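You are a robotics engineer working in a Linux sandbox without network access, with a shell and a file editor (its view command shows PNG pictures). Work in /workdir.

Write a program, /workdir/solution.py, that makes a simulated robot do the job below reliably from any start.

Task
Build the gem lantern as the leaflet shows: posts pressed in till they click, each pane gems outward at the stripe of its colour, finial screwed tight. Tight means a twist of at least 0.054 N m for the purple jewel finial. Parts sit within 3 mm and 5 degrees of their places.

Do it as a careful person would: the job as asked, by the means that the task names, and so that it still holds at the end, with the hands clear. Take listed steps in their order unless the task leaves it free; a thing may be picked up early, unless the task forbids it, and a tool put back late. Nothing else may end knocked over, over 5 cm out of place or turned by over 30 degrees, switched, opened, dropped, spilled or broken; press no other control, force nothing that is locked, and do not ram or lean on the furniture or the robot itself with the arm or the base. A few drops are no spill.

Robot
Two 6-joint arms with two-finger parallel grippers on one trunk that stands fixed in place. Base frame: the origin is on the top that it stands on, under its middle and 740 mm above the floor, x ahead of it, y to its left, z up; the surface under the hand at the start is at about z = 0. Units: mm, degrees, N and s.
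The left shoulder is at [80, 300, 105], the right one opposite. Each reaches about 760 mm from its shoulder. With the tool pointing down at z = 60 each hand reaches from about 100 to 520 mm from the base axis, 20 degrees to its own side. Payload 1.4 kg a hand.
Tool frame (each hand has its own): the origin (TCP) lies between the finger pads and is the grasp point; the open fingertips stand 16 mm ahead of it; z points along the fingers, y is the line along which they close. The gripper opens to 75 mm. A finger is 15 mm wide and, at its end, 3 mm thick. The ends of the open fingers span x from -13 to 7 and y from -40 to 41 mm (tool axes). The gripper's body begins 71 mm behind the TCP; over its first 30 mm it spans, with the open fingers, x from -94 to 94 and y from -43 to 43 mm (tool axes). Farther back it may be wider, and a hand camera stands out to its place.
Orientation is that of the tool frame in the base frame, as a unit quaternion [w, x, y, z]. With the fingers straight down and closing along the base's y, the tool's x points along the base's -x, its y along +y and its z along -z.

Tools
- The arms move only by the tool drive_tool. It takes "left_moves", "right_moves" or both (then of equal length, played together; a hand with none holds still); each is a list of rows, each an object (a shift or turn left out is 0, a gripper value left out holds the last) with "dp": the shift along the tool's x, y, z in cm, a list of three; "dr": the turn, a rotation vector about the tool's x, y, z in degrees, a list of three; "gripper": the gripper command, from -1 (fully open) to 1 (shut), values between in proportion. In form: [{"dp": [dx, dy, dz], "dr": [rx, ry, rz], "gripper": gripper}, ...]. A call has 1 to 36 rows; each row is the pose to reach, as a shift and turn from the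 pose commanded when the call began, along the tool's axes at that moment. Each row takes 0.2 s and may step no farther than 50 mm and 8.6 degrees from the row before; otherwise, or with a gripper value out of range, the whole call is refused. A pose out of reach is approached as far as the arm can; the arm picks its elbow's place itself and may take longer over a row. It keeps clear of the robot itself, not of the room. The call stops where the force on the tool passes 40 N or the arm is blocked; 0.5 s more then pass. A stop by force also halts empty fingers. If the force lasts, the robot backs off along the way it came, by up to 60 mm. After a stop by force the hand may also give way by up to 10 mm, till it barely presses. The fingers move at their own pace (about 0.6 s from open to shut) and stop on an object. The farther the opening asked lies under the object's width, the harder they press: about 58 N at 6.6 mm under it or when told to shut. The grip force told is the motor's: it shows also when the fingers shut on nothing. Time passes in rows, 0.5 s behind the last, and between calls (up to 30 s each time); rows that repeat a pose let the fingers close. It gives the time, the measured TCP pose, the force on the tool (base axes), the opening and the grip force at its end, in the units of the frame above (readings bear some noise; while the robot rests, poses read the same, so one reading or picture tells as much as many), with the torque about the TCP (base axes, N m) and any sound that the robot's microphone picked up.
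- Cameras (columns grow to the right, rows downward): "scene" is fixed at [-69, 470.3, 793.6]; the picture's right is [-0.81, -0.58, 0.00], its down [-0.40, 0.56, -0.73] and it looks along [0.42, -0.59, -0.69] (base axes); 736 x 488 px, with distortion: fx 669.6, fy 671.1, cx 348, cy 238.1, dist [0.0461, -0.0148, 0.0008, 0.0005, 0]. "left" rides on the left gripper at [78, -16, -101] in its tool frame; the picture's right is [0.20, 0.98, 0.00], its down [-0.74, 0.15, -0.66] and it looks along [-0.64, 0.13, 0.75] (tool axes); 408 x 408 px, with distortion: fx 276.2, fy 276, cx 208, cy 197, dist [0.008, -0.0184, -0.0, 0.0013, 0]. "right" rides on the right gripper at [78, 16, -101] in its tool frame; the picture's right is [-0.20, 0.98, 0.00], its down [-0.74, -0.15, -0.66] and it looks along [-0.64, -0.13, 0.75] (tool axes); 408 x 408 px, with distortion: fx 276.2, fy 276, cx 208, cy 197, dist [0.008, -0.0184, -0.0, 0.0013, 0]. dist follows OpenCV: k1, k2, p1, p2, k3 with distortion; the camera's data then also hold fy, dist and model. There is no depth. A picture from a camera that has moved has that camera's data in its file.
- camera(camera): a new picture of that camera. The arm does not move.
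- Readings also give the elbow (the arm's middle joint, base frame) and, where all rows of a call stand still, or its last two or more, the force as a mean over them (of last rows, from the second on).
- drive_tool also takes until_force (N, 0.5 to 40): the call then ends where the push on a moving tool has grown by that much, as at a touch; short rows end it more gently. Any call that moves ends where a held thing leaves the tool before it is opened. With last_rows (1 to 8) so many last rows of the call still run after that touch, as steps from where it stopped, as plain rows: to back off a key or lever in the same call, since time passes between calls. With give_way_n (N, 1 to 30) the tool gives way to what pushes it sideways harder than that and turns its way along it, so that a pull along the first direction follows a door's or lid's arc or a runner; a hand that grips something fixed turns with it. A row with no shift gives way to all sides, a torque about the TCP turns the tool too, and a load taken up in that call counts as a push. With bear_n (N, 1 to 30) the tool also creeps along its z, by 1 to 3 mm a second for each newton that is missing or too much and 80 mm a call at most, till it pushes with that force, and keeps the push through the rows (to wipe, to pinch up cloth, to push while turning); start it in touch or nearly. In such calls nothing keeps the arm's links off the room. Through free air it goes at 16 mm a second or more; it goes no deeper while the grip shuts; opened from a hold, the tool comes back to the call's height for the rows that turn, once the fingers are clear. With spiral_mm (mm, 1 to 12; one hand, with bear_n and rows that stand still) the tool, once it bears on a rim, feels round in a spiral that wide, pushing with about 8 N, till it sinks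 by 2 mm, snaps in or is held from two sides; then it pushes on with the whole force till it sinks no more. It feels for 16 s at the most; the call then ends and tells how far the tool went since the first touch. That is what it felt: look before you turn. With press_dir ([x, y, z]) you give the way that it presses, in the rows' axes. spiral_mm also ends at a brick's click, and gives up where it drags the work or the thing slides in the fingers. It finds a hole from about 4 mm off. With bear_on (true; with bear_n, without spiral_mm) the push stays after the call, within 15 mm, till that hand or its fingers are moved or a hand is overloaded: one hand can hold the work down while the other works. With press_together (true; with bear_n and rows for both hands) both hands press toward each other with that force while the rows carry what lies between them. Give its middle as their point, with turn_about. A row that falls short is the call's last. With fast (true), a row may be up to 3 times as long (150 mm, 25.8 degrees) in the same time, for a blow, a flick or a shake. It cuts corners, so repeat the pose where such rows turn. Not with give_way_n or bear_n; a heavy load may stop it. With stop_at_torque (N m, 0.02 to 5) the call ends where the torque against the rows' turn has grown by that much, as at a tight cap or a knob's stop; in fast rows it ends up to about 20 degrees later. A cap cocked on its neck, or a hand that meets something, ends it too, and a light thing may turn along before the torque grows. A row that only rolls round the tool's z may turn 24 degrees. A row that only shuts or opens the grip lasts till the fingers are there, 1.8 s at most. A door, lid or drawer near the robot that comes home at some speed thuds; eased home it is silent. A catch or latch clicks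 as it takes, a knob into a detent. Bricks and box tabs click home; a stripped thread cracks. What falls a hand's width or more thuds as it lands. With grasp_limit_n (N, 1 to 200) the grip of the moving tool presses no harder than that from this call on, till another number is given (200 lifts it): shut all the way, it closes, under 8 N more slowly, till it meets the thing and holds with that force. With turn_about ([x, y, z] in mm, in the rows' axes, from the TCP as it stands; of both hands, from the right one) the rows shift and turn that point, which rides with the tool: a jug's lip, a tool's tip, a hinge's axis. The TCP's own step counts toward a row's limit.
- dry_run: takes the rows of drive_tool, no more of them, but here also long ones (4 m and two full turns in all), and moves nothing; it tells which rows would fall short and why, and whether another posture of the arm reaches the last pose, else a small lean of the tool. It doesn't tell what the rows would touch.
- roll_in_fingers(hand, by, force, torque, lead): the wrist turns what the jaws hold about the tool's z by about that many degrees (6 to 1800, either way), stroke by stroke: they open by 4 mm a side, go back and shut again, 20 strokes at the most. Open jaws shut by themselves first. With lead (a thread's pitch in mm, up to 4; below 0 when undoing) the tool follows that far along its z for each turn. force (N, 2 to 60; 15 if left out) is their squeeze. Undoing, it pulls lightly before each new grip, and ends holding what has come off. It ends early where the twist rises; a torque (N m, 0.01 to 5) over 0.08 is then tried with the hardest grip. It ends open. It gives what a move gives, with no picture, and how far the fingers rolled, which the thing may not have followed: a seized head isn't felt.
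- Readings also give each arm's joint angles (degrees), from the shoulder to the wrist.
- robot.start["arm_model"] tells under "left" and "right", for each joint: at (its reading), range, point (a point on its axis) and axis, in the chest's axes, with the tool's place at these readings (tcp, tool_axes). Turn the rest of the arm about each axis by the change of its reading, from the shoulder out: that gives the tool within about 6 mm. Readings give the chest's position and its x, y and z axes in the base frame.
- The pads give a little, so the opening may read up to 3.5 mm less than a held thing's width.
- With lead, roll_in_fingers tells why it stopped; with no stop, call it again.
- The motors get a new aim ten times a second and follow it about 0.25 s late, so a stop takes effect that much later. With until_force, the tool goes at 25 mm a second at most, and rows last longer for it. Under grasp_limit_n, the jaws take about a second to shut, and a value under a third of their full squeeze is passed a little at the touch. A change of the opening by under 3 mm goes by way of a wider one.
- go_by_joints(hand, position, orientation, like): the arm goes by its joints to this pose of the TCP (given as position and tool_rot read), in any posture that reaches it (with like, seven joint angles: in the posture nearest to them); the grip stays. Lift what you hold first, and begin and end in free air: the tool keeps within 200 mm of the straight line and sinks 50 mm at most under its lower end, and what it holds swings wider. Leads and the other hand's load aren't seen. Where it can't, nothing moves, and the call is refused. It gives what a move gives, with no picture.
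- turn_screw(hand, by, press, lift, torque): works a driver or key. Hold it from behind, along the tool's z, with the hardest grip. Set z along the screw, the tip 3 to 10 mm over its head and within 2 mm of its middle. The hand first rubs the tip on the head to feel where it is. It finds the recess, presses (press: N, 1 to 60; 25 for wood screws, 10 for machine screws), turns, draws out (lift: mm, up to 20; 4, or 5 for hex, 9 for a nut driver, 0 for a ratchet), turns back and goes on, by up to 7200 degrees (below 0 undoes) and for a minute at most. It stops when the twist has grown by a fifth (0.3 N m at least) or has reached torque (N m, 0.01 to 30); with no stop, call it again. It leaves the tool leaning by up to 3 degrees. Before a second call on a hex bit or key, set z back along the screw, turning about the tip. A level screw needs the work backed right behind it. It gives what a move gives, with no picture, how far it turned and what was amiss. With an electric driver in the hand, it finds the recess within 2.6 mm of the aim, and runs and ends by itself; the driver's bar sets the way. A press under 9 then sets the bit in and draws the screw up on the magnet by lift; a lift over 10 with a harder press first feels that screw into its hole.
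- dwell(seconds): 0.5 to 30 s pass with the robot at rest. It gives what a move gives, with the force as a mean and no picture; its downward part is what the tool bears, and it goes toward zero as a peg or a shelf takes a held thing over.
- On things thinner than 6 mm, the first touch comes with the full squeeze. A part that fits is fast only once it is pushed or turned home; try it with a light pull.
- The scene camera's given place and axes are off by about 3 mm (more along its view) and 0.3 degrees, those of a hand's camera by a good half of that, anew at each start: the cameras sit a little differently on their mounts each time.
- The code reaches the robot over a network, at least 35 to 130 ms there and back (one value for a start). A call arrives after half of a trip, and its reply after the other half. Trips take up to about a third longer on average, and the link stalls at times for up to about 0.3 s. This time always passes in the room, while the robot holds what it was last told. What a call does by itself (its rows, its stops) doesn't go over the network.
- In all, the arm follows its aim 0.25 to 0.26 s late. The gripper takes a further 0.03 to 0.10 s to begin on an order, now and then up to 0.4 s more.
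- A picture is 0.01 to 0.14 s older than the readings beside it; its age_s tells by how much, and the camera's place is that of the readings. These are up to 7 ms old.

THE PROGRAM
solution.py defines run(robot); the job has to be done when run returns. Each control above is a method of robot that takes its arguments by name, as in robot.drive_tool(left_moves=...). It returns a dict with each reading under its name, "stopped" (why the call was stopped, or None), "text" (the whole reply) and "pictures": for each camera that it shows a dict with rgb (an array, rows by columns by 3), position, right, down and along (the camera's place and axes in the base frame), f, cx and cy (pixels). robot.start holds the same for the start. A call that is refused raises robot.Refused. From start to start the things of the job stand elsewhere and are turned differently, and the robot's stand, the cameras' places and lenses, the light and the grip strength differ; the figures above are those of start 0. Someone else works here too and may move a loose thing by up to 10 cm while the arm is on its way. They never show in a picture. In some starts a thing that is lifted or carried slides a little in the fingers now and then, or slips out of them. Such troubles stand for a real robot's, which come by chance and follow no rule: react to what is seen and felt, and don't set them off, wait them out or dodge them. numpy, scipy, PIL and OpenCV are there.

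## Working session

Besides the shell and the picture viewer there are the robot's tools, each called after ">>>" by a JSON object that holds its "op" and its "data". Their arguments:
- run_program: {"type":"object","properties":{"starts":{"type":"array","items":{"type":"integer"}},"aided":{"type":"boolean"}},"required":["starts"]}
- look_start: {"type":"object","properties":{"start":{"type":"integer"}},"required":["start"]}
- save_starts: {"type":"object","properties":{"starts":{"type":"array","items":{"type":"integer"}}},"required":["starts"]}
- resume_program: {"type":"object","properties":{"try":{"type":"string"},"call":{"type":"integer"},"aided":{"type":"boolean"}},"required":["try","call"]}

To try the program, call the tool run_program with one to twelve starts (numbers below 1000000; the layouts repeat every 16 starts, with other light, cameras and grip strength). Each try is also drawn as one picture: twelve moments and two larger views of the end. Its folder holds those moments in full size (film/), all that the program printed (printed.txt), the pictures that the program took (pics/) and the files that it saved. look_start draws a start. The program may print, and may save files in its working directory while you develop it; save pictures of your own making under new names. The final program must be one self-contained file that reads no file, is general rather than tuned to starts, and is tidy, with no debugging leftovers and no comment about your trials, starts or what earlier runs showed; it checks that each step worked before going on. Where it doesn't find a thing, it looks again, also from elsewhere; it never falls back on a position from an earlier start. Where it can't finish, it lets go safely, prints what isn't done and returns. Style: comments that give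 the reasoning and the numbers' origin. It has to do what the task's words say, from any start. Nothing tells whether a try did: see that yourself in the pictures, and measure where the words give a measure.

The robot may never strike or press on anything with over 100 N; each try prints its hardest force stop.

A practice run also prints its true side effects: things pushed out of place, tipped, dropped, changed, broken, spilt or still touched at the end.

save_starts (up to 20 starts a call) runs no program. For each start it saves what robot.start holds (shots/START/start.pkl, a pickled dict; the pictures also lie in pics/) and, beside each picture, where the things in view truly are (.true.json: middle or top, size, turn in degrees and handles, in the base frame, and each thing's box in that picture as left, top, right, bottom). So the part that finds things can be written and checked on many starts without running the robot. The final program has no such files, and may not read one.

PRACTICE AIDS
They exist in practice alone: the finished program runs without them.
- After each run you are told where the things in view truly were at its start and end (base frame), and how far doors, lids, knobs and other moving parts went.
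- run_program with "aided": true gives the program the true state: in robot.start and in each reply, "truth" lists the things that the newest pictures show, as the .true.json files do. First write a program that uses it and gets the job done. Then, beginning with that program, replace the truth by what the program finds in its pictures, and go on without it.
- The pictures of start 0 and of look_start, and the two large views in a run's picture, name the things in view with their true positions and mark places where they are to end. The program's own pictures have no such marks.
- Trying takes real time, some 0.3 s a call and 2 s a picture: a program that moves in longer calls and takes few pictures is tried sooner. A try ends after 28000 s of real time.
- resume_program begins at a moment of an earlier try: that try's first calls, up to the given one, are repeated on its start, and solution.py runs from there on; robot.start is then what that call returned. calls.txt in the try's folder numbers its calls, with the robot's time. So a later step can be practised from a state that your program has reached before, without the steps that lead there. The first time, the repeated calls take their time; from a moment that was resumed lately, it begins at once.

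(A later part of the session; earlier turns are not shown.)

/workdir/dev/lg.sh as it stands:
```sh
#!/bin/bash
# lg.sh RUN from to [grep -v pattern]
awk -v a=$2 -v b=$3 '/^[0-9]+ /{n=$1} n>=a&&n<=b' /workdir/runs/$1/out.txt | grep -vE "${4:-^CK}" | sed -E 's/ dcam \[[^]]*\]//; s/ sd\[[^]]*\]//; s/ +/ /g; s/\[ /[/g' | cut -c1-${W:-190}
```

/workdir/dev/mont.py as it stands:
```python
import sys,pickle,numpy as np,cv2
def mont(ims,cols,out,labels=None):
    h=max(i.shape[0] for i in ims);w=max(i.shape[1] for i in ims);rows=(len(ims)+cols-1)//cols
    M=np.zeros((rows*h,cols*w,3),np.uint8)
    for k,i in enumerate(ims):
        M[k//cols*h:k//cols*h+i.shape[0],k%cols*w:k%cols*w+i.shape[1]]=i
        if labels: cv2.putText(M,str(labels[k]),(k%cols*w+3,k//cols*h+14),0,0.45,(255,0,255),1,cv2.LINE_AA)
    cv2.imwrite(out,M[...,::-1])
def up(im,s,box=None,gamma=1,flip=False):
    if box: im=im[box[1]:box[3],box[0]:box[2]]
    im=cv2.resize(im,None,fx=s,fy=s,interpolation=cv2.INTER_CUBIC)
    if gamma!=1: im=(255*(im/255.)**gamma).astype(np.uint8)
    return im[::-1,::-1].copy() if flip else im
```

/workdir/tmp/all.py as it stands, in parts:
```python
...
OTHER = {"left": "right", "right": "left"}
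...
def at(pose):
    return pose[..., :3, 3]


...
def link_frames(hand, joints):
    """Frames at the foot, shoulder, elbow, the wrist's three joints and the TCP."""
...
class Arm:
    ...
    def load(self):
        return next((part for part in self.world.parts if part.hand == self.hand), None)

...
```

```bash
cd /workdir && cat src/90_screw.py src/95_run.py; cat dev/harness.py
```

```text
# ---------------------------------------------------------------- screwing the finial down

class Screw:
    """Turns the finial clockwise, stroke by stroke, about the stud.

    No upright hand reaches that high, so the leaning hand goes round the stud as a whole.
    """

    STEP = 7.5  # degrees a row
    # With a squeeze of 20 N the pads slip at about 0.25 N m, well before the lantern would turn.
    # The twist readings scatter by 0.025 N m, so twice the 0.054 N m that is asked has to show.
    SQUEEZE, TIGHT = 20, 0.11

    def __init__(self, world, arms):
        self.world, self.finial = world, world.finial
        _, hand, self.pitch, self.yaws = max(self.strokes(), key=lambda stroke: stroke[0],
                                             default=(0, None, 0, []))
        if len(self.yaws) < 5:
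            raise Stuck("neither hand can turn the finial")
        self.arm = arms[hand]
        arms[OTHER[hand]].park()

    def seat(self):
        return self.world.pose(self.world.roof) @ shift(0, 0, KNOB_TOP)

    def gap(self):
        """How far the finial still stands above the roof's knob."""
        return at(self.world.pose(self.finial))[2] - at(self.seat())[2]

    def tools(self, yaws, pitch, gap):
        return hold(at(self.seat()) + UP * (JEWEL + gap), np.asarray(yaws), pitch)

    def strokes(self):
        """For each hand and pitch, runs of yaws that are in reach and clear, each with its merit."""
        world = self.world
        for hand, pitch in itertools.product(HANDS, range(0, 61, 5)):
            toward = at(self.seat()) - at(world.links(hand)[0])
            swings = np.arange(105, -106, -self.STEP)
            yaws = np.degrees(np.arctan2(toward[1], toward[0])) + swings
            low, high = (world.joints_for(hand, self.tools(yaws, pitch, gap)) for gap in (0, THREAD + 4))
            clear = np.minimum(joint_room(low), joint_room(high)) > 3
            if clear.any():
                obstacles = Obstacles(world, hand, [self.finial], other_parked=True)
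                clear[clear] = obstacles.hand_gap(low[clear], GRIPS["finial"].opening) > 3
            for first, count in itertools.product(range(len(yaws)), range(5, 18, 2)):
                run = slice(first, first + count)
                if clear[run].sum() == count:
                    yield count - pitch / 5 - abs(swings[run].mean()) / 30, hand, pitch, yaws[run]

    def aims(self, yaws, push=0.0):
        tools = self.tools(yaws, self.pitch, np.clip(self.gap(), 0, THREAD))
        return [self.arm.aim_for(tool, -push * UP, at(self.seat())) for tool in tools]

    def sight(self):
        share = self.world.track(self.world.look(self.arm.hand), self.finial)
        off = norm((at(self.world.pose(self.finial)) - at(self.seat()))[:2])
        if (share is not None and share < 0.4) or off > 4:
            raise Lost(self.finial)

    def take(self):
        self.arm.grip(0, self.SQUEEZE, touching=True, rows=1)

    def go_back(self):
        """Opens the fingers and returns to the stroke's start; notes how far the finial was turned."""
        world, arm = self.world, self.arm
        turned = max(wrap(self.yaws[0] - yaw_of(arm.pose() @ about(1, self.pitch - 180.0))), 0)
        aims = self.aims(np.linspace(self.yaws[0] - turned, self.yaws[0], int(turned / self.STEP) + 2))
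        arm.drive([arm.aim] + arm.rows_to(aims[0], 6) + aims[1:] + aims[-1:] * 2, 36, touching=True)
        arm.relax()
        gap = max(self.gap() - THREAD_PITCH * turned / 360, 0)
        yaw = yaw_of(inv(self.seat()) @ world.pose(self.finial)) - turned
        world.put(self.finial, lifted(self.seat() @ yawed(yaw), gap), [0.3, 0.3, 0.5, 0.5, 0.5, 10], world.roof)

    def stroke(self):
        """One stroke; tells whether it met resistance. A light push keeps the roof from lifting."""
        self.take()
        aims = self.aims(self.yaws, 2.5)
        stopped = self.arm.drive(self.arm.rows_to(aims[0], 6) + aims[1:] + aims[-1:], touching=True,
                                 stop_at_torque=0.13)
        resisted = bool(stopped) or self.twist() > 0.15
        if self.arm.width() < GRIPS["finial"].width - 6:
            raise Lost(self.finial)
        self.go_back()
        return resisted

    def twist(self):
        return self.world.reply[self.arm.hand + "_ft_torque"][2]

    def twists(self, span):
        """Turns on in small steps and yields the twist at each, as a mean of several readings."""
        for aim in self.aims(self.yaws[0] - np.arange(5, span + 1, 5), 2.5 if self.arm.width() < 30 else 0):
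            readings = []
            for _ in range(4):
                self.arm.drive(self.arm.rows_to(aim, 6), touching=True)
                readings.append(self.twist())
            yield np.mean(readings)

    def holding_twist(self):
        """The twist that the finial bears, beyond what the same turn reads with open fingers."""
        idle = np.mean(list(self.twists(15)))
        self.go_back()
        self.take()
        twists = [0.0]
        for twist in self.twists(min(self.yaws[0] - self.yaws[-1], 45)):
            twists.append(twist - idle)
            if min(twists[-2:]) > self.TIGHT:
                break
        self.go_back()
        return min(twists[-2:])

    def run(self):
        """Returns the twist that the finial was seen to bear."""
        world, arm = self.world, self.arm
        arm.travel(arm.reachable(self.tools(self.yaws[0], self.pitch, 36)), GRIPS["finial"].opening)
        try:
            self.sight()
            arm.line(self.tools(self.yaws[0], self.pitch, self.gap()), 10)
            span = self.yaws[0] - self.yaws[-1]
            stalls = 0
            for count in range(int(2 * 360 * THREAD / THREAD_PITCH / span)):
                if count % 3 == 0:
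                    self.sight()
                stalls = stalls + 1 if self.stroke() else 0
                # While a gap still shows, a single stop is only the friction in the wrist.
                if stalls >= (1 if self.gap() < 1.5 else 3) or (self.gap() < 0.3 and count % 3 == 2):
                    twist = self.holding_twist()
                    if twist > self.TIGHT:
                        return twist
            raise Stuck("the finial doesn't get tight")
        except Lost:
            self.finial.hint = spot_of(world, self.finial)
            world.forget(self.finial)
            raise
        finally:
            arm.grip(GRIPS["finial"].opening, touching=True)
            arm.relax()
            arm.line(arm.reachable(shift(UP * 36) @ arm.pose()), 10)


# ---------------------------------------------------------------- the job

class Builder:
    """Takes the leaflet's steps in their order."""

    def __init__(self, robot):
        self.world = World(robot)
        self.arms = {hand: Arm(self.world, hand) for hand in HANDS}
        self.scout = Scout(self.world, self.arms)

    def build(self):
        world = self.world
        if not world.plinth.built:
            self.scout.get_bearings()
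        self.install(world.candle, Spot(world.plinth, shift(0, 0, -RECESS_DEPTH), RECESS_DEPTH))
        # The sockets farthest from the rack come first, so that no post is carried over another.
        for post, quarter in zip(world.posts, (3, 2, 0, 1)):
            self.install(post, Spot(world.plinth, QUARTERS[quarter] @ shift(SOCKET, SOCKET, 0), TENON))
        # Within a step the order is free; it decides which slots and holders a pane can rest in.
        for step in (("yellow", "blue"), ("red", "green")):
            for colour in min(itertools.permutations(step), key=self.effort):
                self.install(world.panes[colour], slot(world, colour))
        self.install(world.roof, Spot(world.plinth, shift(0, 0, POST_HEIGHT - TRAY_DEPTH), TRAY_DEPTH))
        self.install(world.finial, Spot(world.roof, shift(0, 0, KNOB_TOP), STUD, 60))

    def effort(self, colours):
        """The cost of putting two panes in, one after the other."""
        world = self.world
        first, second = (world.panes[colour] for colour in colours)
        goal, kept = slot(world, colours[0]), (first.base, first.anchor)
        plans = [plan(world, first, goal)]
        first.base, first.anchor = goal.base, goal.pose
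        plans.append(plan(world, second, slot(world, colours[1])))
        first.base, first.anchor = kept
        return sum(sum(move.cost + REGRASP for move in moves) or 99 for moves in plans)

    def install(self, part, goal):
        """Gets a part into its place, starting anew from wherever it is after each mishap."""
        failures = 0
        for _ in range(14):
            if part.built:
                return
            try:
                self.scout.check_loose_parts(part)
                part.built = self.advance(part, goal)
            except Lost as lost:
                print(f"{lost}; looking for it".capitalize())
            except Stuck as stuck:
                print(str(stuck).capitalize())
                failures += 1
                if failures == 4:
                    raise
        raise Stuck(f"the {part.name} doesn't stay in its place")

    def advance(self, part, goal):
        """Makes a part's next move; tells whether that finished it."""
        world = self.world
        if not (part.fast and part.base):
            moves = plan(world, part, goal)
            if not moves:
                raise Stuck(f"neither hand can take the {part.name} to its place")
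            part.fast = False
            try:
                self.arms[OTHER[moves[0].hand]].park()
                Transfer(world, self.arms[moves[0].hand], part, moves[0]).run()
            except Stuck:
                part.failed.append(moves[0])
                raise
            if len(moves) > 1:
                return False
            goal = moves[0].spot
        if part.kind == "finial":
            print(f"The finial bears a twist of {Screw(world, self.arms).run():.2f} N m")
        return part.kind == "post" or self.check_seat(part, goal)

    def check_seat(self, part, goal):
        """Whether a part sits in its place. One view may mislead, so a no gets two more."""
        world = self.world
        pose, seen = world.pose(goal.base) @ goal.pose, spot_of(world, part)
        if not is_seated(world, part, pose) and not self.scout.confirm(part, pose, goal.base):
            part.hint = seen
            raise Lost(part)
        return is_seated(world, part, pose)

    def stand_clear(self):
        for arm in self.arms.values():
            try:
                arm.park()
            except Stuck as stuck:
                print(str(stuck).capitalize())


def run(robot):
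    builder = Builder(robot)
    try:
        builder.build()
    except Stuck as stuck:
        print(f"Gave up: {stuck}")
    builder.stand_clear()
    world = builder.world
    missing = [part.name for part in world.parts if not part.built and part is not world.leaflet]
    print("Not done: " + ", ".join(missing) if missing else "Done: the lantern is built")
"""development wrapper: logs calls, pictures and beliefs"""
import glob,pickle,sys,os,time,types,traceback,json
import numpy as np
def load():
    src=''.join(open(f).read() for f in sorted(glob.glob('/workdir/frozen/*.py')))
    fn=os.path.abspath('all.py') if '/runs/' in os.getcwd() else '/workdir/tmp/all.py'
    open(fn,'w').write(src)
    m=types.ModuleType('sol');sys.modules['sol']=m;exec(compile(src,fn,'exec'),m.__dict__);return m
S=load()
np.set_printoptions(precision=1,suppress=True,linewidth=200)
def fmt(P): return '%s r%s'%(S.at(P).round(1),np.r_[np.degrees(P[:2,2]),S.yaw_of(P)].round(1))
class Rec:
    def __init__(s,robot,start=None,n0=0):
        s.r=robot;s.start=start or robot.start;s.Refused=robot.Refused;s.n=n0;s.world=None;s.truth={};s.open=None;s.file=open('rec2.pkl','wb');s.t=0
        s.note(robot.start);s.t0=time.time();pickle.dump(s.start,open('start.pkl','wb'))
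    def note(s,r):
        for t in r.get('truth') or []:
            if isinstance(t,dict) and 'name' in t and 'centre' in t:
                o=s.truth.get(t['name']);s.truth[t['name']]=t
                if o and 'post' not in t['name'] and (np.abs(np.subtract(o['centre'],t['centre'])).max()>1.5 or abs(o.get('tilt',0)-t.get('tilt',0))>2):
                    O=[b for n,b in s.truth.items() if 'project board' in n][0]['centre']
                    print('   TRUE',t['name'],np.array(t['centre'])-[O[0]-35,O[1],0],t.get('yaw'),t.get('tilt'))
    def flush(s):
        if s.open is not None:
            w=s.world;d=s.open;s.open=None
            d['cam']=w.camera(S.Picture(d['camera'],d['data']));d['parts']={p.name:w.pose(p) for p in w.known()};d['belief']=belief(w);d['stand']=w.stand.copy()
            d['data']={k:v for k,v in d['data'].items() if k!='rgb'};pickle.dump(('pic',d),s.file);s.file.flush()
    def __getattr__(s,name):
        def call(**kw):
            s.flush()
            r=getattr(s.r,name)(**kw);s.n+=1
            who='>'.join(f.name for f in traceback.extract_stack() if f.filename.endswith('all.py') and f.name not in('run','drive','snap','build','attempt','install','advance','seat'))
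            pickle.dump(('log',(s.n,name,kw,{k:v for k,v in r.items() if k!='pictures'})),s.file)
            if name=='camera':
                c=kw['camera'];s.open=dict(n=s.n,camera=c,data=r['pictures'][c],truth=r.get('truth'),who=who);print(s.n,'PIC',c,who)
            else:
                h=kw.get('hand') or ('left' if 'left_moves' in kw else 'right');s.t=r['time_s']
                extra=[l for l in r['text'].split('\n') if not l.startswith(('left_','right_','chest','time_s','head','left joints','right joints'))]
                f=r.get(h+'_mean force',r[h+'_contact_force'])
                print(s.n,h[0].upper(),who,len(kw.get(h+'_moves',[])),' '.join('%s=%s'%(k,v) for k,v in kw.items() if 'moves' not in k and 'dir' not in k),'t%.0f'%r['time_s'],np.array(r[h+'_position']),'F',np.array(f),'tz %.2f'%r[h+'_ft_torque'][2],'w',r[h+'_width'],'g%.0f'%r[h+'_gripper_force'],'STOP '+r['stopped'] if r['stopped'] else '',' '.join(extra)[:300])
            s.note(r)
            return r
        return call
def enc(v):
    if isinstance(v,S.Part): return ('part',v.name)
    if isinstance(v,S.Spot): return ('spot',[enc(x) for x in v])
    return v
def dec(w,v):
    if isinstance(v,tuple) and v and v[0]=='part': return [q for q in w.parts if q.name==v[1]][0]
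    if isinstance(v,tuple) and v and v[0]=='spot': return S.Spot(*[dec(w,x) for x in v[1]])
    return v
def belief(w):
    return dict(state=w.state.copy(),spread=w.spread.astype(np.float64),stand=w.stand.copy(),mount=dict(w.mount),told=dict(w.told),joints=dict(w.joints),width=dict(w.width),
        parts=[{k:enc(v) for k,v in p.__dict__.items() if k!='shape'} for p in w.parts])
def restore(w,b):
    w.state=b['state'].copy();w.spread=b['spread'].copy();w.stand=b['stand'].copy();w.mount=dict(b['mount']);w.told=dict(b['told']);w.joints=dict(b['joints']);w.width=dict(b['width'])
    for p,d in zip(w.parts,b['parts']): p.__dict__.update({k:dec(w,v) for k,v in d.items()})
def spy(owner,name,after=None,before=None):
    f=getattr(owner,name,None)
    if f is None: return
    def g(*a,**k):
        if before: before(*a,**k)
        r=f(*a,**k)
        if after: after(r,*a,**k)
        return r
    setattr(owner,name,g)
def instrument(rec):
    W=S.World;init=W.__init__;meas=W.measure
    def i2(self,robot): init(self,robot);rec.world=self
    def m2(self,picture,part=None,*a,**k):
        c0=self.camera(picture)
        sh=meas(self,picture,part,*a,**k)
        if sh is not None:
            print('      ',part.name if part else 'board','%.2f'%sh,(fmt(self.pose(part))+' sd%s'%np.sqrt(np.diag(self.spread)[self.slot[part]]) if part else ''),'dcam',S.at(self.camera(picture))-S.at(c0),'own %s'%self.state[self.slot[part]] if part and part.hand else '')
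        return sh
    W.__init__=i2;W.measure=m2
    spy(S,'plan',lambda r,w,p,g:print('PLAN',p.name,[(m.hand,round(float(m.cost),1),round(180-S.tilt_of(m.grasp))) for m in r]))
    spy(S,'is_seated',lambda r,w,p,g:print('SEATED',p.name,r,fmt(S.inv(g)@w.pose(p))))
    spy(S.Transfer,'strain',lambda r,T,h:print('     strain at %.1f: %.1f slack %.1f'%(h,r,T.slack),S.at(S.inv(T.goal())@T.world.pose(T.part))))
    spy(S.Transfer,'on_stud',lambda r,T:print('     ON_STUD',r))
    spy(S.Scout,'examine',lambda r,s,p,P:print('EXAMINED',p.name,r,fmt(P),fmt(s.world.pose(p)) if r else ''))
    spy(S,'fits_at',lambda r,v,p,x:print('     fits',p.name,x,[(round(float(f.merit),1),round(f.share,2),round(S.tilt_of(f.pose))) for f in r[:3]]))
    spy(S.Builder,'advance',before=lambda B,p,g:checkpoint(rec,str(rec.n),B.arms))
    spy(S.Screw,'__init__',before=lambda s,w,arms:checkpoint(rec,str(rec.n),arms))
    spy(S.Scout,'get_bearings',lambda r,s:checkpoint(rec,str(rec.n),s.arms))
def session(robot,body,start=None,n0=0):
    out=sys.stdout;sys.stdout=open('out.txt','w',1)
    def p2(*a): print('!',*a);print(rec.n,*a,file=out)
    S.print=p2
    rec=Rec(robot,start,n0);instrument(rec);c0=time.process_time()
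    try: body(rec)
    except Exception: traceback.print_exc(file=sys.stdout);print(traceback.format_exc()[-400:],file=out)
    rec.flush();rec.file.close()
    print('calls',rec.n,'real %.0f'%(time.time()-rec.t0),'cpu %.0f'%(time.process_time()-c0),file=out)
    sys.stdout=out
def true_pose(rec,part):
    O=[t for n,t in rec.truth.items() if 'project board' in n][0]['centre']
    t=[t for n,t in rec.truth.items() if part.name in n]
    if t: return S.shift(np.array(t[0]['centre'])-[O[0]-35,O[1],0])@S.yawed(t[0]['yaw'])@S.shift(0,0,-t[0]['size'][2]/2)
def checkpoint(rec,name,arms):
    rec.flush();os.makedirs('ck',exist_ok=True);pickle.dump(dict(n=rec.n,belief=belief(rec.world),aims={h:a.aim for h,a in arms.items()},truth=rec.truth),open(f'ck/{name}.pkl','wb'));print('CK',name)
def resumed(robot,run,n,body=None):
    d=glob.glob('/workdir/runs/'+run)[0];c=pickle.load(open(f'{d}/ck/{n}.pkl','rb'))
    def b(rec):
        rec.truth={**c['truth'],**rec.truth}
        B=S.Builder(rec);restore(B.world,c['belief'])
        for h,a in B.arms.items(): a.aim=c['aims'][h]
        if body: return body(rec,B)
        S.Builder=lambda robot:B;S.run(rec)
    session(robot,b,pickle.load(open(d+'/start.pkl','rb')),c['n'])
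def with_drops(names,seed=0):
    """test aid: opens the gripper once on the way for each of these parts"""
    todo=set(names);follow=S.Arm.follow
    def f(arm,path,width=None):
        p=arm.load()
        if p and p.name in todo:
            todo.discard(p.name);rng=np.random.default_rng([seed,len(todo),int(abs(arm.world.state).sum()*1000)])
            t=rng.uniform(0.05,1);k=max(int(len(path)*t),3);follow(arm,path[:k]);print('! TESTDROP',p.name,round(t,2),fmt(arm.world.pose(p)))
            arm.grip(S.GRIPS[p.kind].width+14);arm.grip(0,rows=6)
        return follow(arm,path,width)
    S.Arm.follow=f
def with_shove(rec,when,way,off=4):
    """test aid: the left hand pushes the plinth away behind the program's back"""
    B1=S.Builder(rec);w1=B1.world;q0=dict(w1.joints);B1.scout.get_bearings()
    def sync(src,dst):
        dst.world.hear(src.world.reply)
        for a in dst.arms.values(): a.relax()
    def shove():
        a=B1.arms['left'];back=w1.joints['left'].copy();d=S.unit(np.r_[way,0]);n=np.cross(S.UP,d)
        p0=-d*84+n*off+[0,0,26];p1=p0+d*(14+S.norm(way));to=p0-S.at(w1.links('left')[0]);yaw=np.degrees(np.arctan2(to[1],to[0]))
        P=lambda p:S.hold(p,yaw,12)
        a.travel(P(p0+[0,0,45]),10);a.line(P(p0),10);a.line(P(p1),5,touching=True);a.relax();a.line(P(p1-8*d+[0,0,60]),10)
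        w1.forget(w1.plinth);a.travel(back,75);print('! TESTSHOVE',when,way)
    if when=='early': shove()
    for h,a in B1.arms.items(): a.travel(S.TUCKED);a.follow(S.joint_path([w1.joints[h],S.raised(q0[h],20),q0[h]])[0],75)
    rec.flush();B2=S.Builder(rec);todo=[1]
    def once(*a,**k):
        if todo: todo.pop();sync(B2,B1);shove();sync(B1,B2)
    spy(S.Scout,'find_board',lambda r,s,p:sync(B1,B2) if B2.world.reply is rec.start else 0)
    if when=='calibrate': spy(S.Scout,'calibrate',before=once)
    if when=='carry': spy(S.Transfer,'hover',before=once)
    S.Builder=lambda robot:B2;S.run(rec)
```

```bash
cd /workdir && W=170 dev/lg.sh 026_start85 60 74 '^CK|board|plinth 0|plinth 1'; echo ----; W=170 dev/lg.sh 026_start93 68 82 '^CK|board|plinth 0|plinth 1'
```

```text
60 PIC right put_back>approach>watch>look
 candle 0.31 [-7.9 -152.2 20.7] r[-0.6 -1.5 0.4] own [0. 0. 0. 0. 0. 0.]
 candle 0.60 [-8.4 -152.6 4.7] r[-0.4 -0.1 0.3] own [-0.4 0.2 15.6 -1.4 0.5 0. ]
61 R put_back>approach>align>settle>line 3 t127 [296.5 -102.3 48.4] F [-6.5 2. 30.7] tz -0.02 w 36.4 g27 
62 R put_back>approach>align>settle>line 3 t128 [296.8 -102.1 46.6] F [-5.6 1.9 32.3] tz -0.03 w 36.4 g27 
63 R put_back>approach>align>settle>line 3 t130 [297.7 -102.7 45.4] F [-6. 1.9 32.2] tz 0.01 w 36.4 g27 
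64 R put_back>approach>align>settle>line 3 t131 [297.5 -102.9 45.5] F [-3.2 2.2 32.5] tz -0.04 w 36.4 g28 
65 R put_back>land>lower>line 4 t132 [297.6 -102.8 45.4] F [-3.2 -0. 30. ] tz -0.03 w 36.4 g27 
 strain at 2.0: 11.1 slack 10.8 [3.1 -1. 3.1]
66 R put_back>land>lower>line 4 t134 [297.8 -103. 44.5] F [-3. 1.5 34.8] tz -0.02 w 36.4 g27 
 strain at 0.0: 13.8 slack 10.8 [3.5 -1.3 2.2]
67 R put_back>land>lower>line 4 t135 [297.9 -103.1 43.5] F [-3.3 0.3 34.8] tz -0.06 w 36.4 g28 
 strain at -2.0: 14.8 slack 10.8 [3.7 -1.5 1.2]
68 R put_back>release>grip 3 t136 [283.4 -104. 28.9] F [-0.9 0.1 7.5] tz 0.03 w 54.0 g0 
 TRUE battery candle [-6. -155. 38.] 180.0 0
69 R put_back>release>line 13 t140 [284.2 -104.8 93.1] F [0. 0.1 -0.8] tz -0.01 w 54.0 g0 
70 PIC right put_back>release>sight>look
 candle 0.86 [-8.5 -155.2 8. ] r[1.1 -0.6 1. ] 
 candle 0.85 [-8. -156.1 8.4] r[0.7 -0. 3.4] 
! A move was refused: row 1 steps farther than a row can; nothing moved
71 PIC scene check_loose_parts>check_plinth>look
PLAN candle [('left', 0.9, 5)]
72 R park>travel>follow 32 t148 [223.2 -396.2 321.9] F [-0.4 -0.6 -0.8] tz -0.02 w 54.0 g0 
73 L pick>travel>follow 26 t153 [300.5 -115.3 94.8] F [0.5 -0.4 0.3] tz -0.03 w 54.1 g0 
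74 PIC left pick>sight>look
 candle 0.80 [-7.5 -156.3 9.3] r[0.7 0.4 1.1] 
 candle 0.89 [-6.6 -156. 9.2] r[-0.3 0.4 0.4] 
----
68 PIC right put_back>approach>watch>look
 candle 0.78 [-76.1 -134.8 13.5] r[-0.5 0.2 -0.5] own [0.2 -0.1 17.6 -0.3 0.3 0.1]
 candle 0.78 [-76.1 -134.9 13.5] r[-0.5 0.4 -0.6] own [0.1 -0.2 17.6 -0.3 0.1 0.2]
69 R put_back>approach>align>settle>line 3 t144 [233.1 -183.6 62.3] F [-0.2 -0. 0.6] tz -0.03 w 36.8 g25 
 TRUE battery candle [-76. -133. 40.] 143.0 0
70 R put_back>approach>align>settle>line 3 t146 [233.1 -182.3 60.7] F [1.1 0.4 0. ] tz 0.04 w 36.8 g25 
71 R put_back>approach>align>settle>line 3 t147 [234.6 -182.6 61.5] F [-1.4 -0.1 -1.4] tz -0.03 w 36.8 g26 
72 R put_back>approach>align>settle>line 3 t148 [233.4 -182.3 61.7] F [0.9 0.5 -0.4] tz 0.00 w 36.8 g26 
73 R put_back>land>lower>line 3 t149 [232.9 -182.6 61.4] F [0.1 -0. -0.1] tz 0.00 w 36.8 g26 
 strain at 2.0: 0.5 slack 0.0 [-0.6 -0. 2.6]
74 R put_back>land>lower>line 4 t150 [232.7 -182. 60.2] F [-0.2 -0.2 0.5] tz 0.01 w 36.8 g25 
 strain at 0.0: 1.5 slack 0.0 [-0.7 0.5 1.3]
75 R put_back>land>lower>line 4 t152 [232.6 -182.3 59.7] F [1.2 -0.3 8.1] tz 0.00 w 36.8 g26 
 strain at -2.0: 5.5 slack 0.0 [-0.8 0.3 0.8]
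76 R put_back>release>grip 3 t153 [232.8 -182.7 58.3] F [0.2 -0. 2.5] tz -0.02 w 53.6 g0 
77 R put_back>release>line 8 t155 [233.7 -182.6 95.4] F [-0.6 -0.4 -1. ] tz 0.01 w 53.6 g0 
78 PIC right put_back>release>sight>look
 candle 1.00 [-76. -132.6 8.9] r[-0.2 -0.5 -0.1] 
! A move was refused: row 1 steps farther than a row can; nothing moved
79 PIC scene check_loose_parts>check_plinth>look
 roof 0.88 [-71.7 -292.1 9.6] r[-0. 0.7 17.7] 
 roof 0.88 [-72.3 -292.6 9.8] r[0.5 1.4 17.1] 
 candle 0.94 [-75.9 -132.4 9.2] r[-0.3 -0.5 -0.2] 
PLAN candle [('right', 1.6, 0)]
80 R pick>travel>follow 23 t161 [234.2 -177.3 95.4] F [0.5 0.5 0.3] tz -0.03 w 53.6 g0 
81 PIC right pick>sight>look
 candle 0.83 [-76.1 -132. 9.9] r[-0.1 -0.4 0. ] 
 candle 0.85 [-76.1 -131.7 9.3] r[0.4 -0.3 -0.6] 
82 R pick>line 3 t162 [235. -175.9 95.5] F [-0.7 -0.8 -0.9] tz 0.00 w 53.6 g0 
```

```bash
cd /workdir && W=170 dev/lg.sh 026_start85 42 60 '^CK|board|plinth 0|plinth 1'; echo ----; W=170 dev/lg.sh 026_start93 56 68 '^CK|board|plinth 0|plinth 1'
```

```text
42 PIC right check_loose_parts>find>examine>close_ups>look_at>look
 fits finial [4.5 -383.6 29.5] [(41.7, 0.88, 0), (31.6, 0.85, 1), (24.6, 0.71, 3)]
43 R check_loose_parts>find>examine>close_ups>look_at>travel>follow 18 t97 [315.1 -339.5 121.9] F [1.6 -0.5 0.5] tz 0.01 w 75.0 g0 
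44 PIC right check_loose_parts>find>examine>close_ups>look_at>look
EXAMINED finial True [4.8 -383.8 9. ] r[-0.8 0.5 -7. ] [4.7 -382.5 9. ] r[1.3 -0.9 -3.2]
PLAN candle [('right', 0.7, 0)]
45 R pick>travel>follow 25 t103 [296. -100.8 97.2] F [-1.1 -0.8 -0.5] tz 0.00 w 54.0 g0 
46 PIC right pick>sight>look
 candle 0.76 [-10.4 -153.4 8.6] r[-0.4 -1.4 -0.6] 
 candle 0.79 [-10.4 -153.6 8.6] r[-0.5 -1.2 -0.7] 
47 R pick>line 3 t105 [295.9 -101.7 95.8] F [1. 1.1 0.4] tz -0.04 w 54.0 g0 
48 R pick>line 11 until_force=12 t108 [296.4 -101.8 43.8] F [-0.5 -0.2 0.5] tz -0.02 w 54.0 g0 
49 PIC right pick>sight>look
 candle 0.70 [-10.6 -153.4 8.8] r[-0.3 -1.1 0.5] 
 candle 0.72 [-10.4 -154.9 9.7] r[-0.5 0.6 1.5] 
50 R pick>settle>line 3 t109 [295.3 -100.8 43.1] F [-0. -0.1 -0.2] tz 0.02 w 54.0 g0 
51 R pick>grip 6 grasp_limit_n=30 t112 [295.5 -100.4 42.9] F [-0.1 -0.6 -0.1] tz 0.03 w 36.7 g27 
52 R lift>bring 10 t114 [296.1 -101.4 70.1] F [0.1 0.3 -0.8] tz 0.02 w 36.7 g27 
 TRUE battery candle [-9. -153. 65.] 178.0 0
53 R hover>travel>follow 10 t117 [309.2 19.6 91. ] F [-0.8 -1.9 -0.5] tz 0.03 w 36.7 g27 
 TRUE battery candle [6. -34. 85.] -171.0 1
! TESTDROP candle 0.8 [4.6 -33.8 55.9] r[0.1 -0.5 11.5]
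54 R hover>travel>grip 3 t118 [309.4 19.8 90.2] F [0.3 0.5 0.5] tz 0.02 w 51.8 g0 
 TRUE battery candle [9. -29. 62.] -171.0 0
55 R hover>travel>grip 6 t121 [309.2 20.1 90.3] F [0.2 -0. 0.1] tz 0.00 w 36.4 g26 
 TRUE battery candle [7. -34. 62.] -171.0 0
56 R put_back>hover>travel>follow 10 t124 [295.6 -99. 63.8] F [-1.1 2.6 10.4] tz -0.04 w 36.4 g26 
 TRUE battery candle [-8. -149. 38.] 178.0 1
57 PIC right put_back>hover>watch>look
 candle 0.29 [-8.6 -149.2 30.4] r[-1.1 -2.1 1. ] own [0. 0. 0. 0. 0. 0.]
 candle 0.35 [-8.6 -149.2 30.4] r[-1.1 -2.1 1. ] own [0. 0. 0. 0. 0. 0.]
58 PIC scene put_back>hover>look
59 R put_back>approach>line 6 t126 [296.2 -101.4 53.5] F [-5.8 2.5 24.1] tz 0.00 w 36.5 g26 
60 PIC right put_back>approach>watch>look
 candle 0.31 [-7.9 -152.2 20.7] r[-0.6 -1.5 0.4] own [0. 0. 0. 0. 0. 0.]
 candle 0.60 [-8.4 -152.6 4.7] r[-0.4 -0.1 0.3] own [-0.4 0.2 15.6 -1.4 0.5 0. ]
----
56 PIC right pick>sight>look
 candle 0.76 [-75.7 -132.9 8.7] r[-0.5 -0.3 -0.4] 
 candle 0.78 [-75.8 -133.4 9.6] r[-0.4 -0.5 -0.2] 
57 R pick>settle>line 3 t125 [233.7 -182.2 40.9] F [-0.1 0.2 -0.7] tz 0.02 w 54.0 g0 
58 R pick>grip 6 grasp_limit_n=30 t127 [233.5 -182. 40.8] F [-0. -0.2 0.2] tz -0.02 w 36.7 g28 
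59 R lift>bring 10 t130 [233.6 -181.5 69.3] F [-0.2 -0.2 -1.4] tz 0.03 w 36.7 g28 
 TRUE battery candle [-76. -132. 66.] 143.0 0
60 R hover>travel>follow 11 t133 [303. -53.9 85.5] F [-0.5 -0.1 -0.5] tz -0.03 w 36.7 g28 
 TRUE battery candle [-4. -9. 81.] 144.0 0
! TESTDROP candle 0.97 [-4.1 -9.9 52. ] r[0. -0. 0.5]
61 R hover>travel>grip 3 t134 [303. -53.9 85.5] F [0.1 0.1 -0.1] tz 0.01 w 51.5 g0 
 TRUE battery candle [-4. -9. 62.] 144.0 0
62 R hover>travel>grip 6 t136 [303.1 -53.9 85.5] F [0.1 -0.1 0.1] tz 0.01 w 36.8 g26 
63 R put_back>rise>bring 8 t138 [306.8 -42.2 86.2] F [-0.8 -1. 0. ] tz 0.03 w 36.8 g26 
 TRUE battery candle [0. 2. 62.] 144.0 0
64 R put_back>hover>travel>follow 11 t141 [235.3 -181.4 59.8] F [1.2 0.4 6.3] tz 0.00 w 36.8 g25 
 TRUE battery candle [-74. -130. 38.] 143.0 1
65 PIC right put_back>hover>watch>look
 candle 0.17 [-73.7 -131.3 27.6] r[-0.6 -0.7 -0.4] own [0. 0. 0. 0. 0. 0.]
 candle 0.80 [-73.9 -130.6 9.5] r[-0.7 -1.3 -0.3] own [0.3 -0.1 17.5 -0.4 0.5 -0. ]
66 PIC scene put_back>hover>look
67 R put_back>approach>line 4 t143 [232.9 -183.7 63.8] F [-0.5 -0.7 -1.7] tz 0.05 w 36.8 g26 
 TRUE battery candle [-76. -134. 42.] 143.0 1
68 PIC right put_back>approach>watch>look
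 candle 0.78 [-76.1 -134.8 13.5] r[-0.5 0.2 -0.5] own [0.2 -0.1 17.6 -0.3 0.3 0.1]
 candle 0.78 [-76.1 -134.9 13.5] r[-0.5 0.4 -0.6] own [0.1 -0.2 17.6 -0.3 0.1 0.2]
```

```bash
cd /workdir && grep -n "TESTDROP\|^! " runs/026_start80/out.txt | cut -c1-140 | head -40; grep -nE "^[0-9]+ " runs/026_start80/out.txt | wc -l
```

```text
126:! TESTDROP candle 0.56 [50.8 10.4 70.9] r[ 0.3  0.4 43. ]
132:! Lost the candle; looking for it
253:! TESTDROP post 1 0.85 [ 44.  -44.9  95.8] r[  0.3   0.3 -89.9]
258:! Lost the post 1; looking for it
345:! TESTDROP post 2 0.67 [-28.4  -7.3 115.8] r[  0.6  -0.1 -73.2]
350:! Lost the post 2; looking for it
569:! TESTDROP post 4 0.57 [-22.2 121.2  76. ] r[ -14.5  -11.6 -144.5]
574:! Lost the post 4; looking for it
632:! Lost the post 4; looking for it
671:! Lost the post 4; looking for it
711:! Lost the post 4; looking for it
751:! Lost the post 4; looking for it
791:! Lost the post 4; looking for it
831:! Lost the post 4; looking for it
872:! Lost the post 4; looking for it
911:! Lost the post 4; looking for it
951:! Lost the post 4; looking for it
990:! Lost the post 4; looking for it
1030:! Lost the post 4; looking for it
1069:! Lost the post 4; looking for it
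1109:! Lost the post 4; looking for it
1110:! Gave up: the post 4 doesn't stay in its place
1112:! Not done: post 4, blue pane, yellow pane, red pane, green pane, roof, finial
484
```

```bash
cd /workdir && sed -n 574,672p runs/026_start80/out.txt | grep -vE '^CK|board|plinth 0|plinth 1|roof 0|finial 0' | sed -E 's/ dcam \[[^]]*\]//; s/ sd\[[^]]*\]//; s/ +/ /g; s/\[ /[/g; s/check_loose_parts>//' | cut -c1-170
```

```text
! Lost the post 4; looking for it
255 PIC scene check_plinth>look
256 R find>confirm>close_ups>look_at>travel>follow 13 t513 [197.8 -143.6 195.4] F [0.2 1.1 1.3] tz -0.01 w 75.2 g0 
257 PIC right find>confirm>close_ups>look_at>look
 post 4 0.28 [-44.6 44.6 33. ] r[0. 0. 90.1] 
 post 4 0.51 [-44.6 44.6 33. ] r[0. 0. 90.1] 
258 R find>sightings>sweep>park>travel>follow 15 t517 [221.4 -395.2 322.7] F [0.3 0.6 -0.1] tz 0.00 w 75.2 g0 
259 PIC scene find>sightings>sweep
 fits post 4 [-130.6 87. 25. ] [(39.0, 0.9, 92), (37.3, 0.9, 88), (33.0, 0.89, 92)]
 fits post 4 [-49.6 54. 25. ] [(7.3, 0.64, 11), (5.5, 0.65, 170), (3.9, 0.52, 11)]
 fits post 4 [-82.6 117. 25. ] [(40.4, 0.92, 93), (36.9, 0.93, 91), (35.4, 0.92, 91)]
 fits post 4 [-148.6 -210. 25. ] [(0.0, 0, 91), (0.0, 0, 99), (0.0, 0, 92)]
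 fits post 4 [-49.6 -267. 25. ] [(0.0, 0, 1), (0.0, 0, 14), (0.0, 0, 3)]
 fits post 4 [43.4 -42. 25. ] [(0.9, 0.68, 10), (0.8, 0.77, 163), (0.6, 0.53, 175)]
260 R find>examine>close_ups>look_at>travel>follow 28 t524 [202.7 -333.7 377.1] F [-0.6 -1.3 -0.2] tz -0.03 w 75.2 g0 right hand out of reach, approached as far as the ar
261 PIC right find>examine>close_ups>look_at>look
 fits post 4 [-108.4 99.5 18.7] [(0.0, 0, 0), (0.0, 0, 0), (0.0, 0, 0)]
262 R find>examine>close_ups>look_at>travel>follow 35 t532 [190. -68.8 110.4] F [-0.7 -1. -0.2] tz 0.01 w 75.2 g0 
263 PIC right find>examine>close_ups>look_at>look
 fits post 4 [-108.4 99.5 18.7] [(72.9, 0.97, 99), (72.8, 0.97, 96), (72.6, 0.97, 96)]
 fits post 4 [-127.6 87. 25. ] [(74.6, 0.96, 104), (63.1, 0.95, 103), (53.0, 0.78, 73)]
264 R find>examine>close_ups>look_at>park>travel>follow 34 t542 [201.2 -347.3 386. ] F [-0.3 0.3 1.1] tz 0.01 w 75.2 g0 right hand out of reach, approached as far as the 
265 L find>examine>close_ups>look_at>travel>follow 25 t548 [189.8 -57.3 102.6] F [0.2 0.1 1. ] tz 0.00 w 75.2 g0 
266 PIC left find>examine>close_ups>look_at>look
EXAMINED post 4 True [-68. 128.8 21.5] r[-46.3 -33.6 -138.2] [-68. 127.6 22.3] r[-46. -33.3 -138.7]
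PLAN post 4 [('right', 3.7, 55)]
267 L park>travel>follow 25 t554 [225.5 394.2 321.6] F [0.8 -0.9 -1.2] tz 0.02 w 75.2 g0 
268 R pick>travel>follow 19 t558 [165.5 -126.3 57.9] F [-0.2 -0. 0.6] tz 0.00 w 33.7 g0 
269 PIC right pick>sight>look
 post 4 0.93 [-69.2 127.4 23.4] r[-45.6 -33.9 -137.1] 
270 R pick>line 3 t560 [164.2 -123.4 58.9] F [0. -1.4 -0.9] tz 0.01 w 33.7 g0 
271 R pick>line 8 until_force=12 t561 [165.6 -123.6 53.3] F [-0.6 0.2 1.1] tz -0.04 w 33.7 g0 right hand out of reach, approached as far as the arm can: row 3 (row 3: the
272 PIC right pick>sight>look
 post 4 0.89 [-69.4 127.5 23.2] r[-45.6 -33.9 -136.9] 
 post 4 0.89 [-69.7 127.6 23.1] r[-45.5 -34. -136.7] 
273 R pick>settle>line 3 t562 [165.8 -123.2 53.2] F [-0.5 0. -0.3] tz 0.01 w 33.7 g0 
274 R pick>settle>line 5 t563 [165.8 -123.2 53.2] F [-0.2 -0.1 0.1] tz 0.01 w 33.7 g0 right hand out of reach, approached as far as the arm can: row 1 (row 1: the arm wou
275 R pick>settle>line 5 t564 [165.8 -123.2 53.2] F [-0.6 -0.3 -0.2] tz -0.03 w 33.7 g0 right hand out of reach, approached as far as the arm can: row 1 (row 1: the arm w
276 R pick>settle>line 5 t565 [165.8 -123.2 53.2] F [-1.2 -0.9 0.4] tz 0.00 w 33.7 g0 right hand out of reach, approached as far as the arm can: row 1 (row 1: the arm wou
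277 R pick>grip 6 grasp_limit_n=200 t567 [165.2 -123.6 52.1] F [-0.4 -0.3 0.4] tz -0.02 w 0.0 g44 
278 R back_off>grip 3 t568 [165.6 -123.5 51.7] F [-0.5 -0.7 -0.2] tz 0.00 w 33.8 g0 
279 R back_off>line 4 t569 [165.3 -121.4 61.1] F [0.6 -0.8 -1. ] tz 0.01 w 33.8 g0 
! Lost the post 4; looking for it
280 PIC scene check_plinth>look
281 R find>confirm>close_ups>look_at>travel>follow 13 t573 [205.8 -100.4 116.6] F [-1.1 -1.3 -0.7] tz 0.03 w 74.6 g0 
282 PIC right find>confirm>close_ups>look_at>look
 post 4 0.89 [-69.2 127.8 23.5] r[-46.8 -33. -137.1] 
 post 4 0.89 [-69.3 127.9 24.1] r[-46.8 -32.9 -136.8] 
283 R find>confirm>close_ups>look_at>travel>follow 18 t577 [203.3 -99.1 114.4] F [-0.4 -1.2 -0.5] tz 0.00 w 74.6 g0 
284 PIC right find>confirm>close_ups>look_at>look
 post 4 0.51 [-69.2 127.8 23.5] r[-46.8 -33. -137.1] 
 post 4 0.94 [-68.6 128.2 21.8] r[-45.4 -34.3 -137.4] 
PLAN post 4 [('right', 3.6, 55)]
285 R pick>travel>follow 21 t583 [167.2 -126.5 59.2] F [-0.4 0.3 0.8] tz 0.00 w 33.6 g0 
286 PIC right pick>sight>look
 post 4 0.92 [-68.6 127.9 23. ] r[-45.5 -34. -137.9] 
287 R pick>line 3 t584 [164.3 -124.4 59.1] F [0.5 -0.6 -0.5] tz 0.02 w 33.6 g0 
288 R pick>line 8 until_force=12 t585 [164.1 -125.1 51.9] F [0.2 -1.1 0.4] tz 0.01 w 33.6 g0 right hand out of reach, approached as far as the arm can: row 3 (row 3: the 
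289 PIC right pick>sight>look
 post 4 0.94 [-68.6 127.9 22.9] r[-45.5 -34. -137.7] 
290 R pick>settle>line 3 t586 [163.5 -124.3 51.4] F [0.8 -0.8 -0.7] tz 0.02 w 33.6 g0 
291 R pick>settle>line 5 t587 [163.5 -124.3 51.4] F [0.4 -0.4 -1.1] tz 0.03 w 33.6 g0 right hand out of reach, approached as far as the arm can: row 1 (row 1: the arm wou
292 R pick>settle>line 5 t588 [163.5 -124.3 51.4] F [0.3 -0.5 -0.4] tz 0.01 w 33.6 g0 right hand out of reach, approached as far as the arm can: row 1 (row 1: the arm wou
293 R pick>settle>line 5 t589 [163.5 -124.2 51.4] F [0.8 -0.9 -0.4] tz 0.01 w 33.6 g0 right hand out of reach, approached as far as the arm can: row 1 (row 1: the arm wou
294 R pick>grip 6 grasp_limit_n=200 t591 [164. -124. 52.2] F [-0.1 0. -0.2] tz -0.01 w 0.0 g44 
295 R back_off>grip 3 t592 [164. -123.9 52.2] F [0.2 -0.1 0.1] tz -0.02 w 33.9 g0 
296 R back_off>line 4 t593 [163.9 -123.3 58.4] F [0.2 0.2 -1.3] tz 0.03 w 33.9 g0 
! Lost the post 4; looking for it
297 PIC scene check_plinth>look
```

```bash
cd /workdir && grep -E "^(260|264|271|274) " runs/026_start80/out.txt | sed -E 's/.*g0 //' | cut -c1-420; echo; grep -h "out of reach" runs/02[3-6]*/out.txt | sed -E 's/.*\(row [0-9]+: //' | cut -c1-90 | sed -E 's/[0-9]+/N/g' | sort | uniq -c | sort -rn | head; grep -c "out of reach" runs/02[4-6]*/out.txt | tr '\n' ' '
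```

```text
 right hand out of reach, approached as far as the arm can: row 9 (row 9: the arm can't take that pose from this posture; short by 25.0 mm and 7.0 degrees)
 right hand out of reach, approached as far as the arm can: row 24 (row 24: joint 4 at its end (1 is at the shoulder); short by 9.0 mm and 3.0 degrees)
 right hand out of reach, approached as far as the arm can: row 3 (row 3: the arm would meet the robot's body; short by 10.0 mm and 0.0 degrees)
 right hand out of reach, approached as far as the arm can: row 1 (row 1: the arm would meet the robot's body; short by 6.0 mm and 0.0 degrees)

    149 the arm would meet the robot's body; short by N.N mm and N.N degrees)
      9 the arm would meet the robot's body; short by N.N mm and N.N degrees) the right tool went 
      2 the arm can't take that pose from this posture; short by N.N mm and N.N degrees)
      1 joint N at its end (N is at the shoulder); short by N.N mm and N.N degrees)
runs/024_start48/out.txt:0 runs/024_start49/out.txt:0 runs/024_start50/out.txt:0 runs/024_start51/out.txt:0 runs/024_start52/out.txt:1 runs/024_start53/out.txt:0 runs/024_start54/out.txt:0 runs/024_start58/out.txt:0 runs/024_start59/out.txt:0 runs/024_start61/out.txt:0 runs/025_start64/out.txt:0 runs/025_start68/out.txt:1 runs/025_start69/out.txt:0 runs/025_start70/out.txt:0 runs/025_start76/out.txt:0 runs/025_start77/out.txt:0 runs/026_start80/out.txt:54 runs/026_start84/out.txt:0 runs/026_start85/out.txt:0 runs/026_start86/out.txt:0 runs/026_start87/out.txt:105 runs/026_start93/out.txt:0 
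```

```bash
cd /workdir && cat dev/lib.py | head -40; cat > dev/t37.py <<'E'
from lib import *
import re,sys
seen=set()
for d in sorted(glob.glob('/workdir/runs/0[12]*')):
    if not os.path.exists(d+'/rec2.pkl') or 'meet the robot' not in open(d+'/out.txt').read(): continue
    f=open(d+'/rec2.pkl','rb')
    while 1:
        try: k,v=pickle.load(f)
        except Exception: break
        if k=='log' and 'meet the robot' in v[3]['text']:
            n,name,kw,r=v;h='left' if 'left_moves' in kw else 'right'
            q=np.delete(r[h+'_joint angles'],2);key=(d,tuple((q/8).round()))
            if key in seen: continue
            seen.add(key)
            F=S.link_frames(h,q)
            print(d[-12:],n,h,q,'tcp',S.at(F[-1]).round(),'wrist',S.at(F[3]).round(),'elb',S.at(F[2]).round(),'other',np.round(r[S.OTHER[h]+'_position']))
E
cd dev && python t37.py
```

```text
import glob,pickle,sys
exec(compile(''.join(open(f).read() for f in sorted(glob.glob('/workdir/src/*.py'))).replace('self.count = len(keep)','self.count = len(keep); self.kept = keep'),'/workdir/tmp/all.py','exec'))
open('/workdir/tmp/all.py','w').write(''.join(open(f).read() for f in sorted(glob.glob('/workdir/src/*.py'))))
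from mont import mont,up
np.set_printoptions(precision=2,suppress=True,linewidth=170)
def overlay(pic,cam,scene,s=3,box=None,gamma=.7,bodies=None):
    im=up(pic.rgb,s,None,gamma).copy()
    for b,(sh,_) in enumerate(scene):
        if PAINTS[sh.solids[0].paint]=='robot' or (bodies is not None and b not in bodies): continue
        e=Edges(pic,cam,scene,b)
        if not e.count: continue
        e.search(5);ok=e._kernel(np.zeros(6),0.9).max(-1)>.2
        for p,o in zip(e.pixel,ok):
            cv2.circle(im,tuple(np.round(((p+.5)*s-.5)*8).astype(int).tolist()),max(6,int(2.5*s)),(0,255,255) if o else (255,0,0),-1,cv2.LINE_AA,3)
    if box is not None:
        box=[int(max(0,b*s)) for b in box];im=im[box[1]:box[3],box[0]:box[2]]
    return im[::-1,::-1].copy() if pic.camera!='scene' else im
def fit_rel(pic,cam,scene,body,sig,movecam):
    "independent fit; moves the camera (movecam) or the body"
    sh,pose=scene[body];c=carry(pose,sh.middle)
    if movecam:
        J=np.eye(6);d=c-at(cam);J[:3,3:]=np.radians(np.cross(np.eye(3),d).T);S=J@np.diag(np.square(sig))@J.T
    else: S=np.diag(np.square(sig))*1.
    tot=np.zeros(6);sc=list(scene)
    for it in range(4):
        e=Edges(pic,cam,sc,body)
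        if e.count<8: return None,0,None
        m=e.best_move(-tot,S,it==0);tot+=m
        M=shift(m[:3])@pivot(e.centre,turn(m[3:]))
        if movecam: cam=inv(M)@cam
        else: sc[body]=(sh,M@sc[body][1])
    return (cam if movecam else sc[body][1]),e.share(m),e
MOUNT0={h:np.array([[SIDE[h]*0.2034,-0.7385,-0.6428,77.6],[0.9791,SIDE[h]*0.1534,SIDE[h]*0.1335,-SIDE[h]*16.2],[0,-0.6565,0.7543,-100.6],[0,0,0,1]]) for h in HANDS}
def truth_things(s):
    import json
    T={}
    for c in ['scene','left','right']:
        for t in json.load(open(f'/workdir/shots/{s%16}/pics/000_{c}.true.json'))['things']: T[(t['name'],tuple(t.get('centre',[0])))]=t
    return list(T.values())
def static_scene(s):Traceback (most recent call last):
  File "/workdir/dev/t37.py", line 5, in <module>
    if not os.path.exists(d+'/rec2.pkl') or 'meet the robot' not in open(d+'/out.txt').read(): continue
           ^^
NameError: name 'os' is not defined. Did you forget to import 'os'?
```

```bash
cd /workdir/dev && sed -i 's/import re,sys/import re,sys,os/' t37.py && python t37.py; grep -n "^def " lib.py; cat t36.py
```

```text
6:def overlay(pic,cam,scene,s=3,box=None,gamma=.7,bodies=None):
18:def fit_rel(pic,cam,scene,body,sig,movecam):
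34:def truth_things(s):
40:def static_scene(s):
48:def own_mask(h,cam,w=75):
50:def edge_report(views,body,R=3.5,minn=15,filt=None):
76:def load_run(r):
88:def dec(w,v):
92:def world_of(R,b):
97:def world_at(R,n):
99:def world_ck(R,n): return world_of(R,pickle.load(open(R['dir']+f'/ck/{n}.pkl','rb'))['belief'])
100:def ideal_world(s):
109:def tune(make,par,views,sig,rounds=3,steps=(-1.2,-.6,-.25,.25,.6,1.2),fixed=()):
from lib import *
import time
rng=np.random.default_rng(1)
for run in ('024_start48','024_start52'):
    R=load_run(run);cks=sorted(int(f.split('/')[-1][:-4]) for f in glob.glob(R['dir']+'/ck/*'))
    for name,tilts in (('finial',(180,)),('post 2',(90,))):
        n=[n for n in cks if (lambda w:w.roof.built if name=='finial' else w.finial in w.known() if name=='candle' else w.posts[0].built)(world_ck(R,n))][0]
        for tilt in tilts:
            o=[]
            while len(o)<(24 if 'post' in name else 6):
                w=world_ck(R,n);part=[p for p in w.parts if p.name==name][0]
                xy=rng.uniform([-130,-330],[60,-60]) if 'post' not in name else rng.uniform([-140,-100],[70,260])
                P=resting(part.shape,shift(xy,0)@yawed(rng.uniform(0,360))@about(1,float(tilt))@shift(-part.shape.bulk))
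                if Obstacles(w,'left',[part],True).gap((shift(0,0,10)@P)[None],outline_balls(part.shape))[0]<3: continue
                w.put(part,P,[1]*6)
                goal={'finial':Spot(w.roof, shift(0, 0, KNOB_TOP), STUD, 60),'candle':Spot(w.plinth, shift(0, 0, -8), 8),'post 2':Spot(w.plinth, QUARTERS[2] @ shift(SOCKET, SOCKET, 0), TENON)}[name]
                m=plan(w,part,goal);o.append('%d:%.0f'%(len(m),sum(x.cost for x in m)) if m else 'NO%s y%.0f h%d'%(xy.round().astype(int),np.degrees(np.arctan2(P[1,2],P[0,2])),np.isfinite(grasp_costs(w,part,spot_of(w,part))).sum()))
            print(run[-2:],name,tilt,' '.join(o))Traceback (most recent call last):
  File "/workdir/dev/t37.py", line 15, in <module>
    F=S.link_frames(h,q)
      ^
NameError: name 'S' is not defined
```

```bash
cd /workdir/dev && sed -i 's/S\.//g' t37.py && python t37.py
```

```text
/025_start68 205 left [ 91.8   7.6  99.7  72.1 103.  -47. ] tcp [120.  19. 122.] wrist [ 50.  -7. 351.] elb [ 58. 245. 367.] other [ 241. -348.  323.]
/026_start80 271 right [ 76.6 -39.1 152.7  33.3 119.3  30.9] tcp [ 166. -124.   53.] wrist [  84. -201.  267.] elb [  26. -443.  310.] other [226. 394. 322.]
/026_start80 390 right [ 75.8 -40.3 153.3  33.7 118.3  30.5] tcp [ 165. -127.   52.] wrist [  84. -205.  266.] elb [  23. -446.  306.] other [225. 394. 322.]
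/026_start87 254 right [ 36.3 -66.4 153.2  34.9 121.9  17.6] tcp [ 256. -251.  132.] wrist [  76. -289.  284.] elb [-119. -431.  211.] other [223. 392. 323.]
/026_start87 272 right [ 36.  -66.5 152.7  35.1 121.7  17.5] tcp [ 256. -252.  135.] wrist [  75. -289.  286.] elb [-120. -431.  210.] other [223. 392. 323.]
/026_start87 284 right [ 34.2 -71.4 159.1  28.2 120.   16.4] tcp [ 263. -250.  123.] wrist [  70. -293.  259.] elb [-130. -429.  189.] other [223. 392. 323.]
/026_start87 296 right [ 34.1 -72.  159.8  27.4 120.1  16.1] tcp [ 263. -250.  122.] wrist [  69. -294.  256.] elb [-131. -430.  187.] other [223. 392. 323.]
/026_start87 311 right [ 36.3 -71.2 159.6  27.6 123.6  17.9] tcp [ 263. -251.  123.] wrist [  71. -292.  257.] elb [-125. -436.  190.] other [223. 392. 323.]
/026_start87 320 right [ 36.5 -70.3 159.1  27.9 124.3  18.2] tcp [ 264. -252.  123.] wrist [  72. -291.  259.] elb [-124. -436.  194.] other [223. 392. 323.]
/026_start87 321 right [ 36.5 -70.3 159.1  28.  124.2  18.2] tcp [ 263. -252.  123.] wrist [  72. -291.  259.] elb [-124. -436.  194.] other [223. 392. 323.]
/026_start87 380 right [ 35.1 -68.2 157.7  29.  124.   17.5] tcp [ 264. -257.  124.] wrist [  76. -289.  265.] elb [-124. -429.  203.] other [223. 392. 323.]
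```

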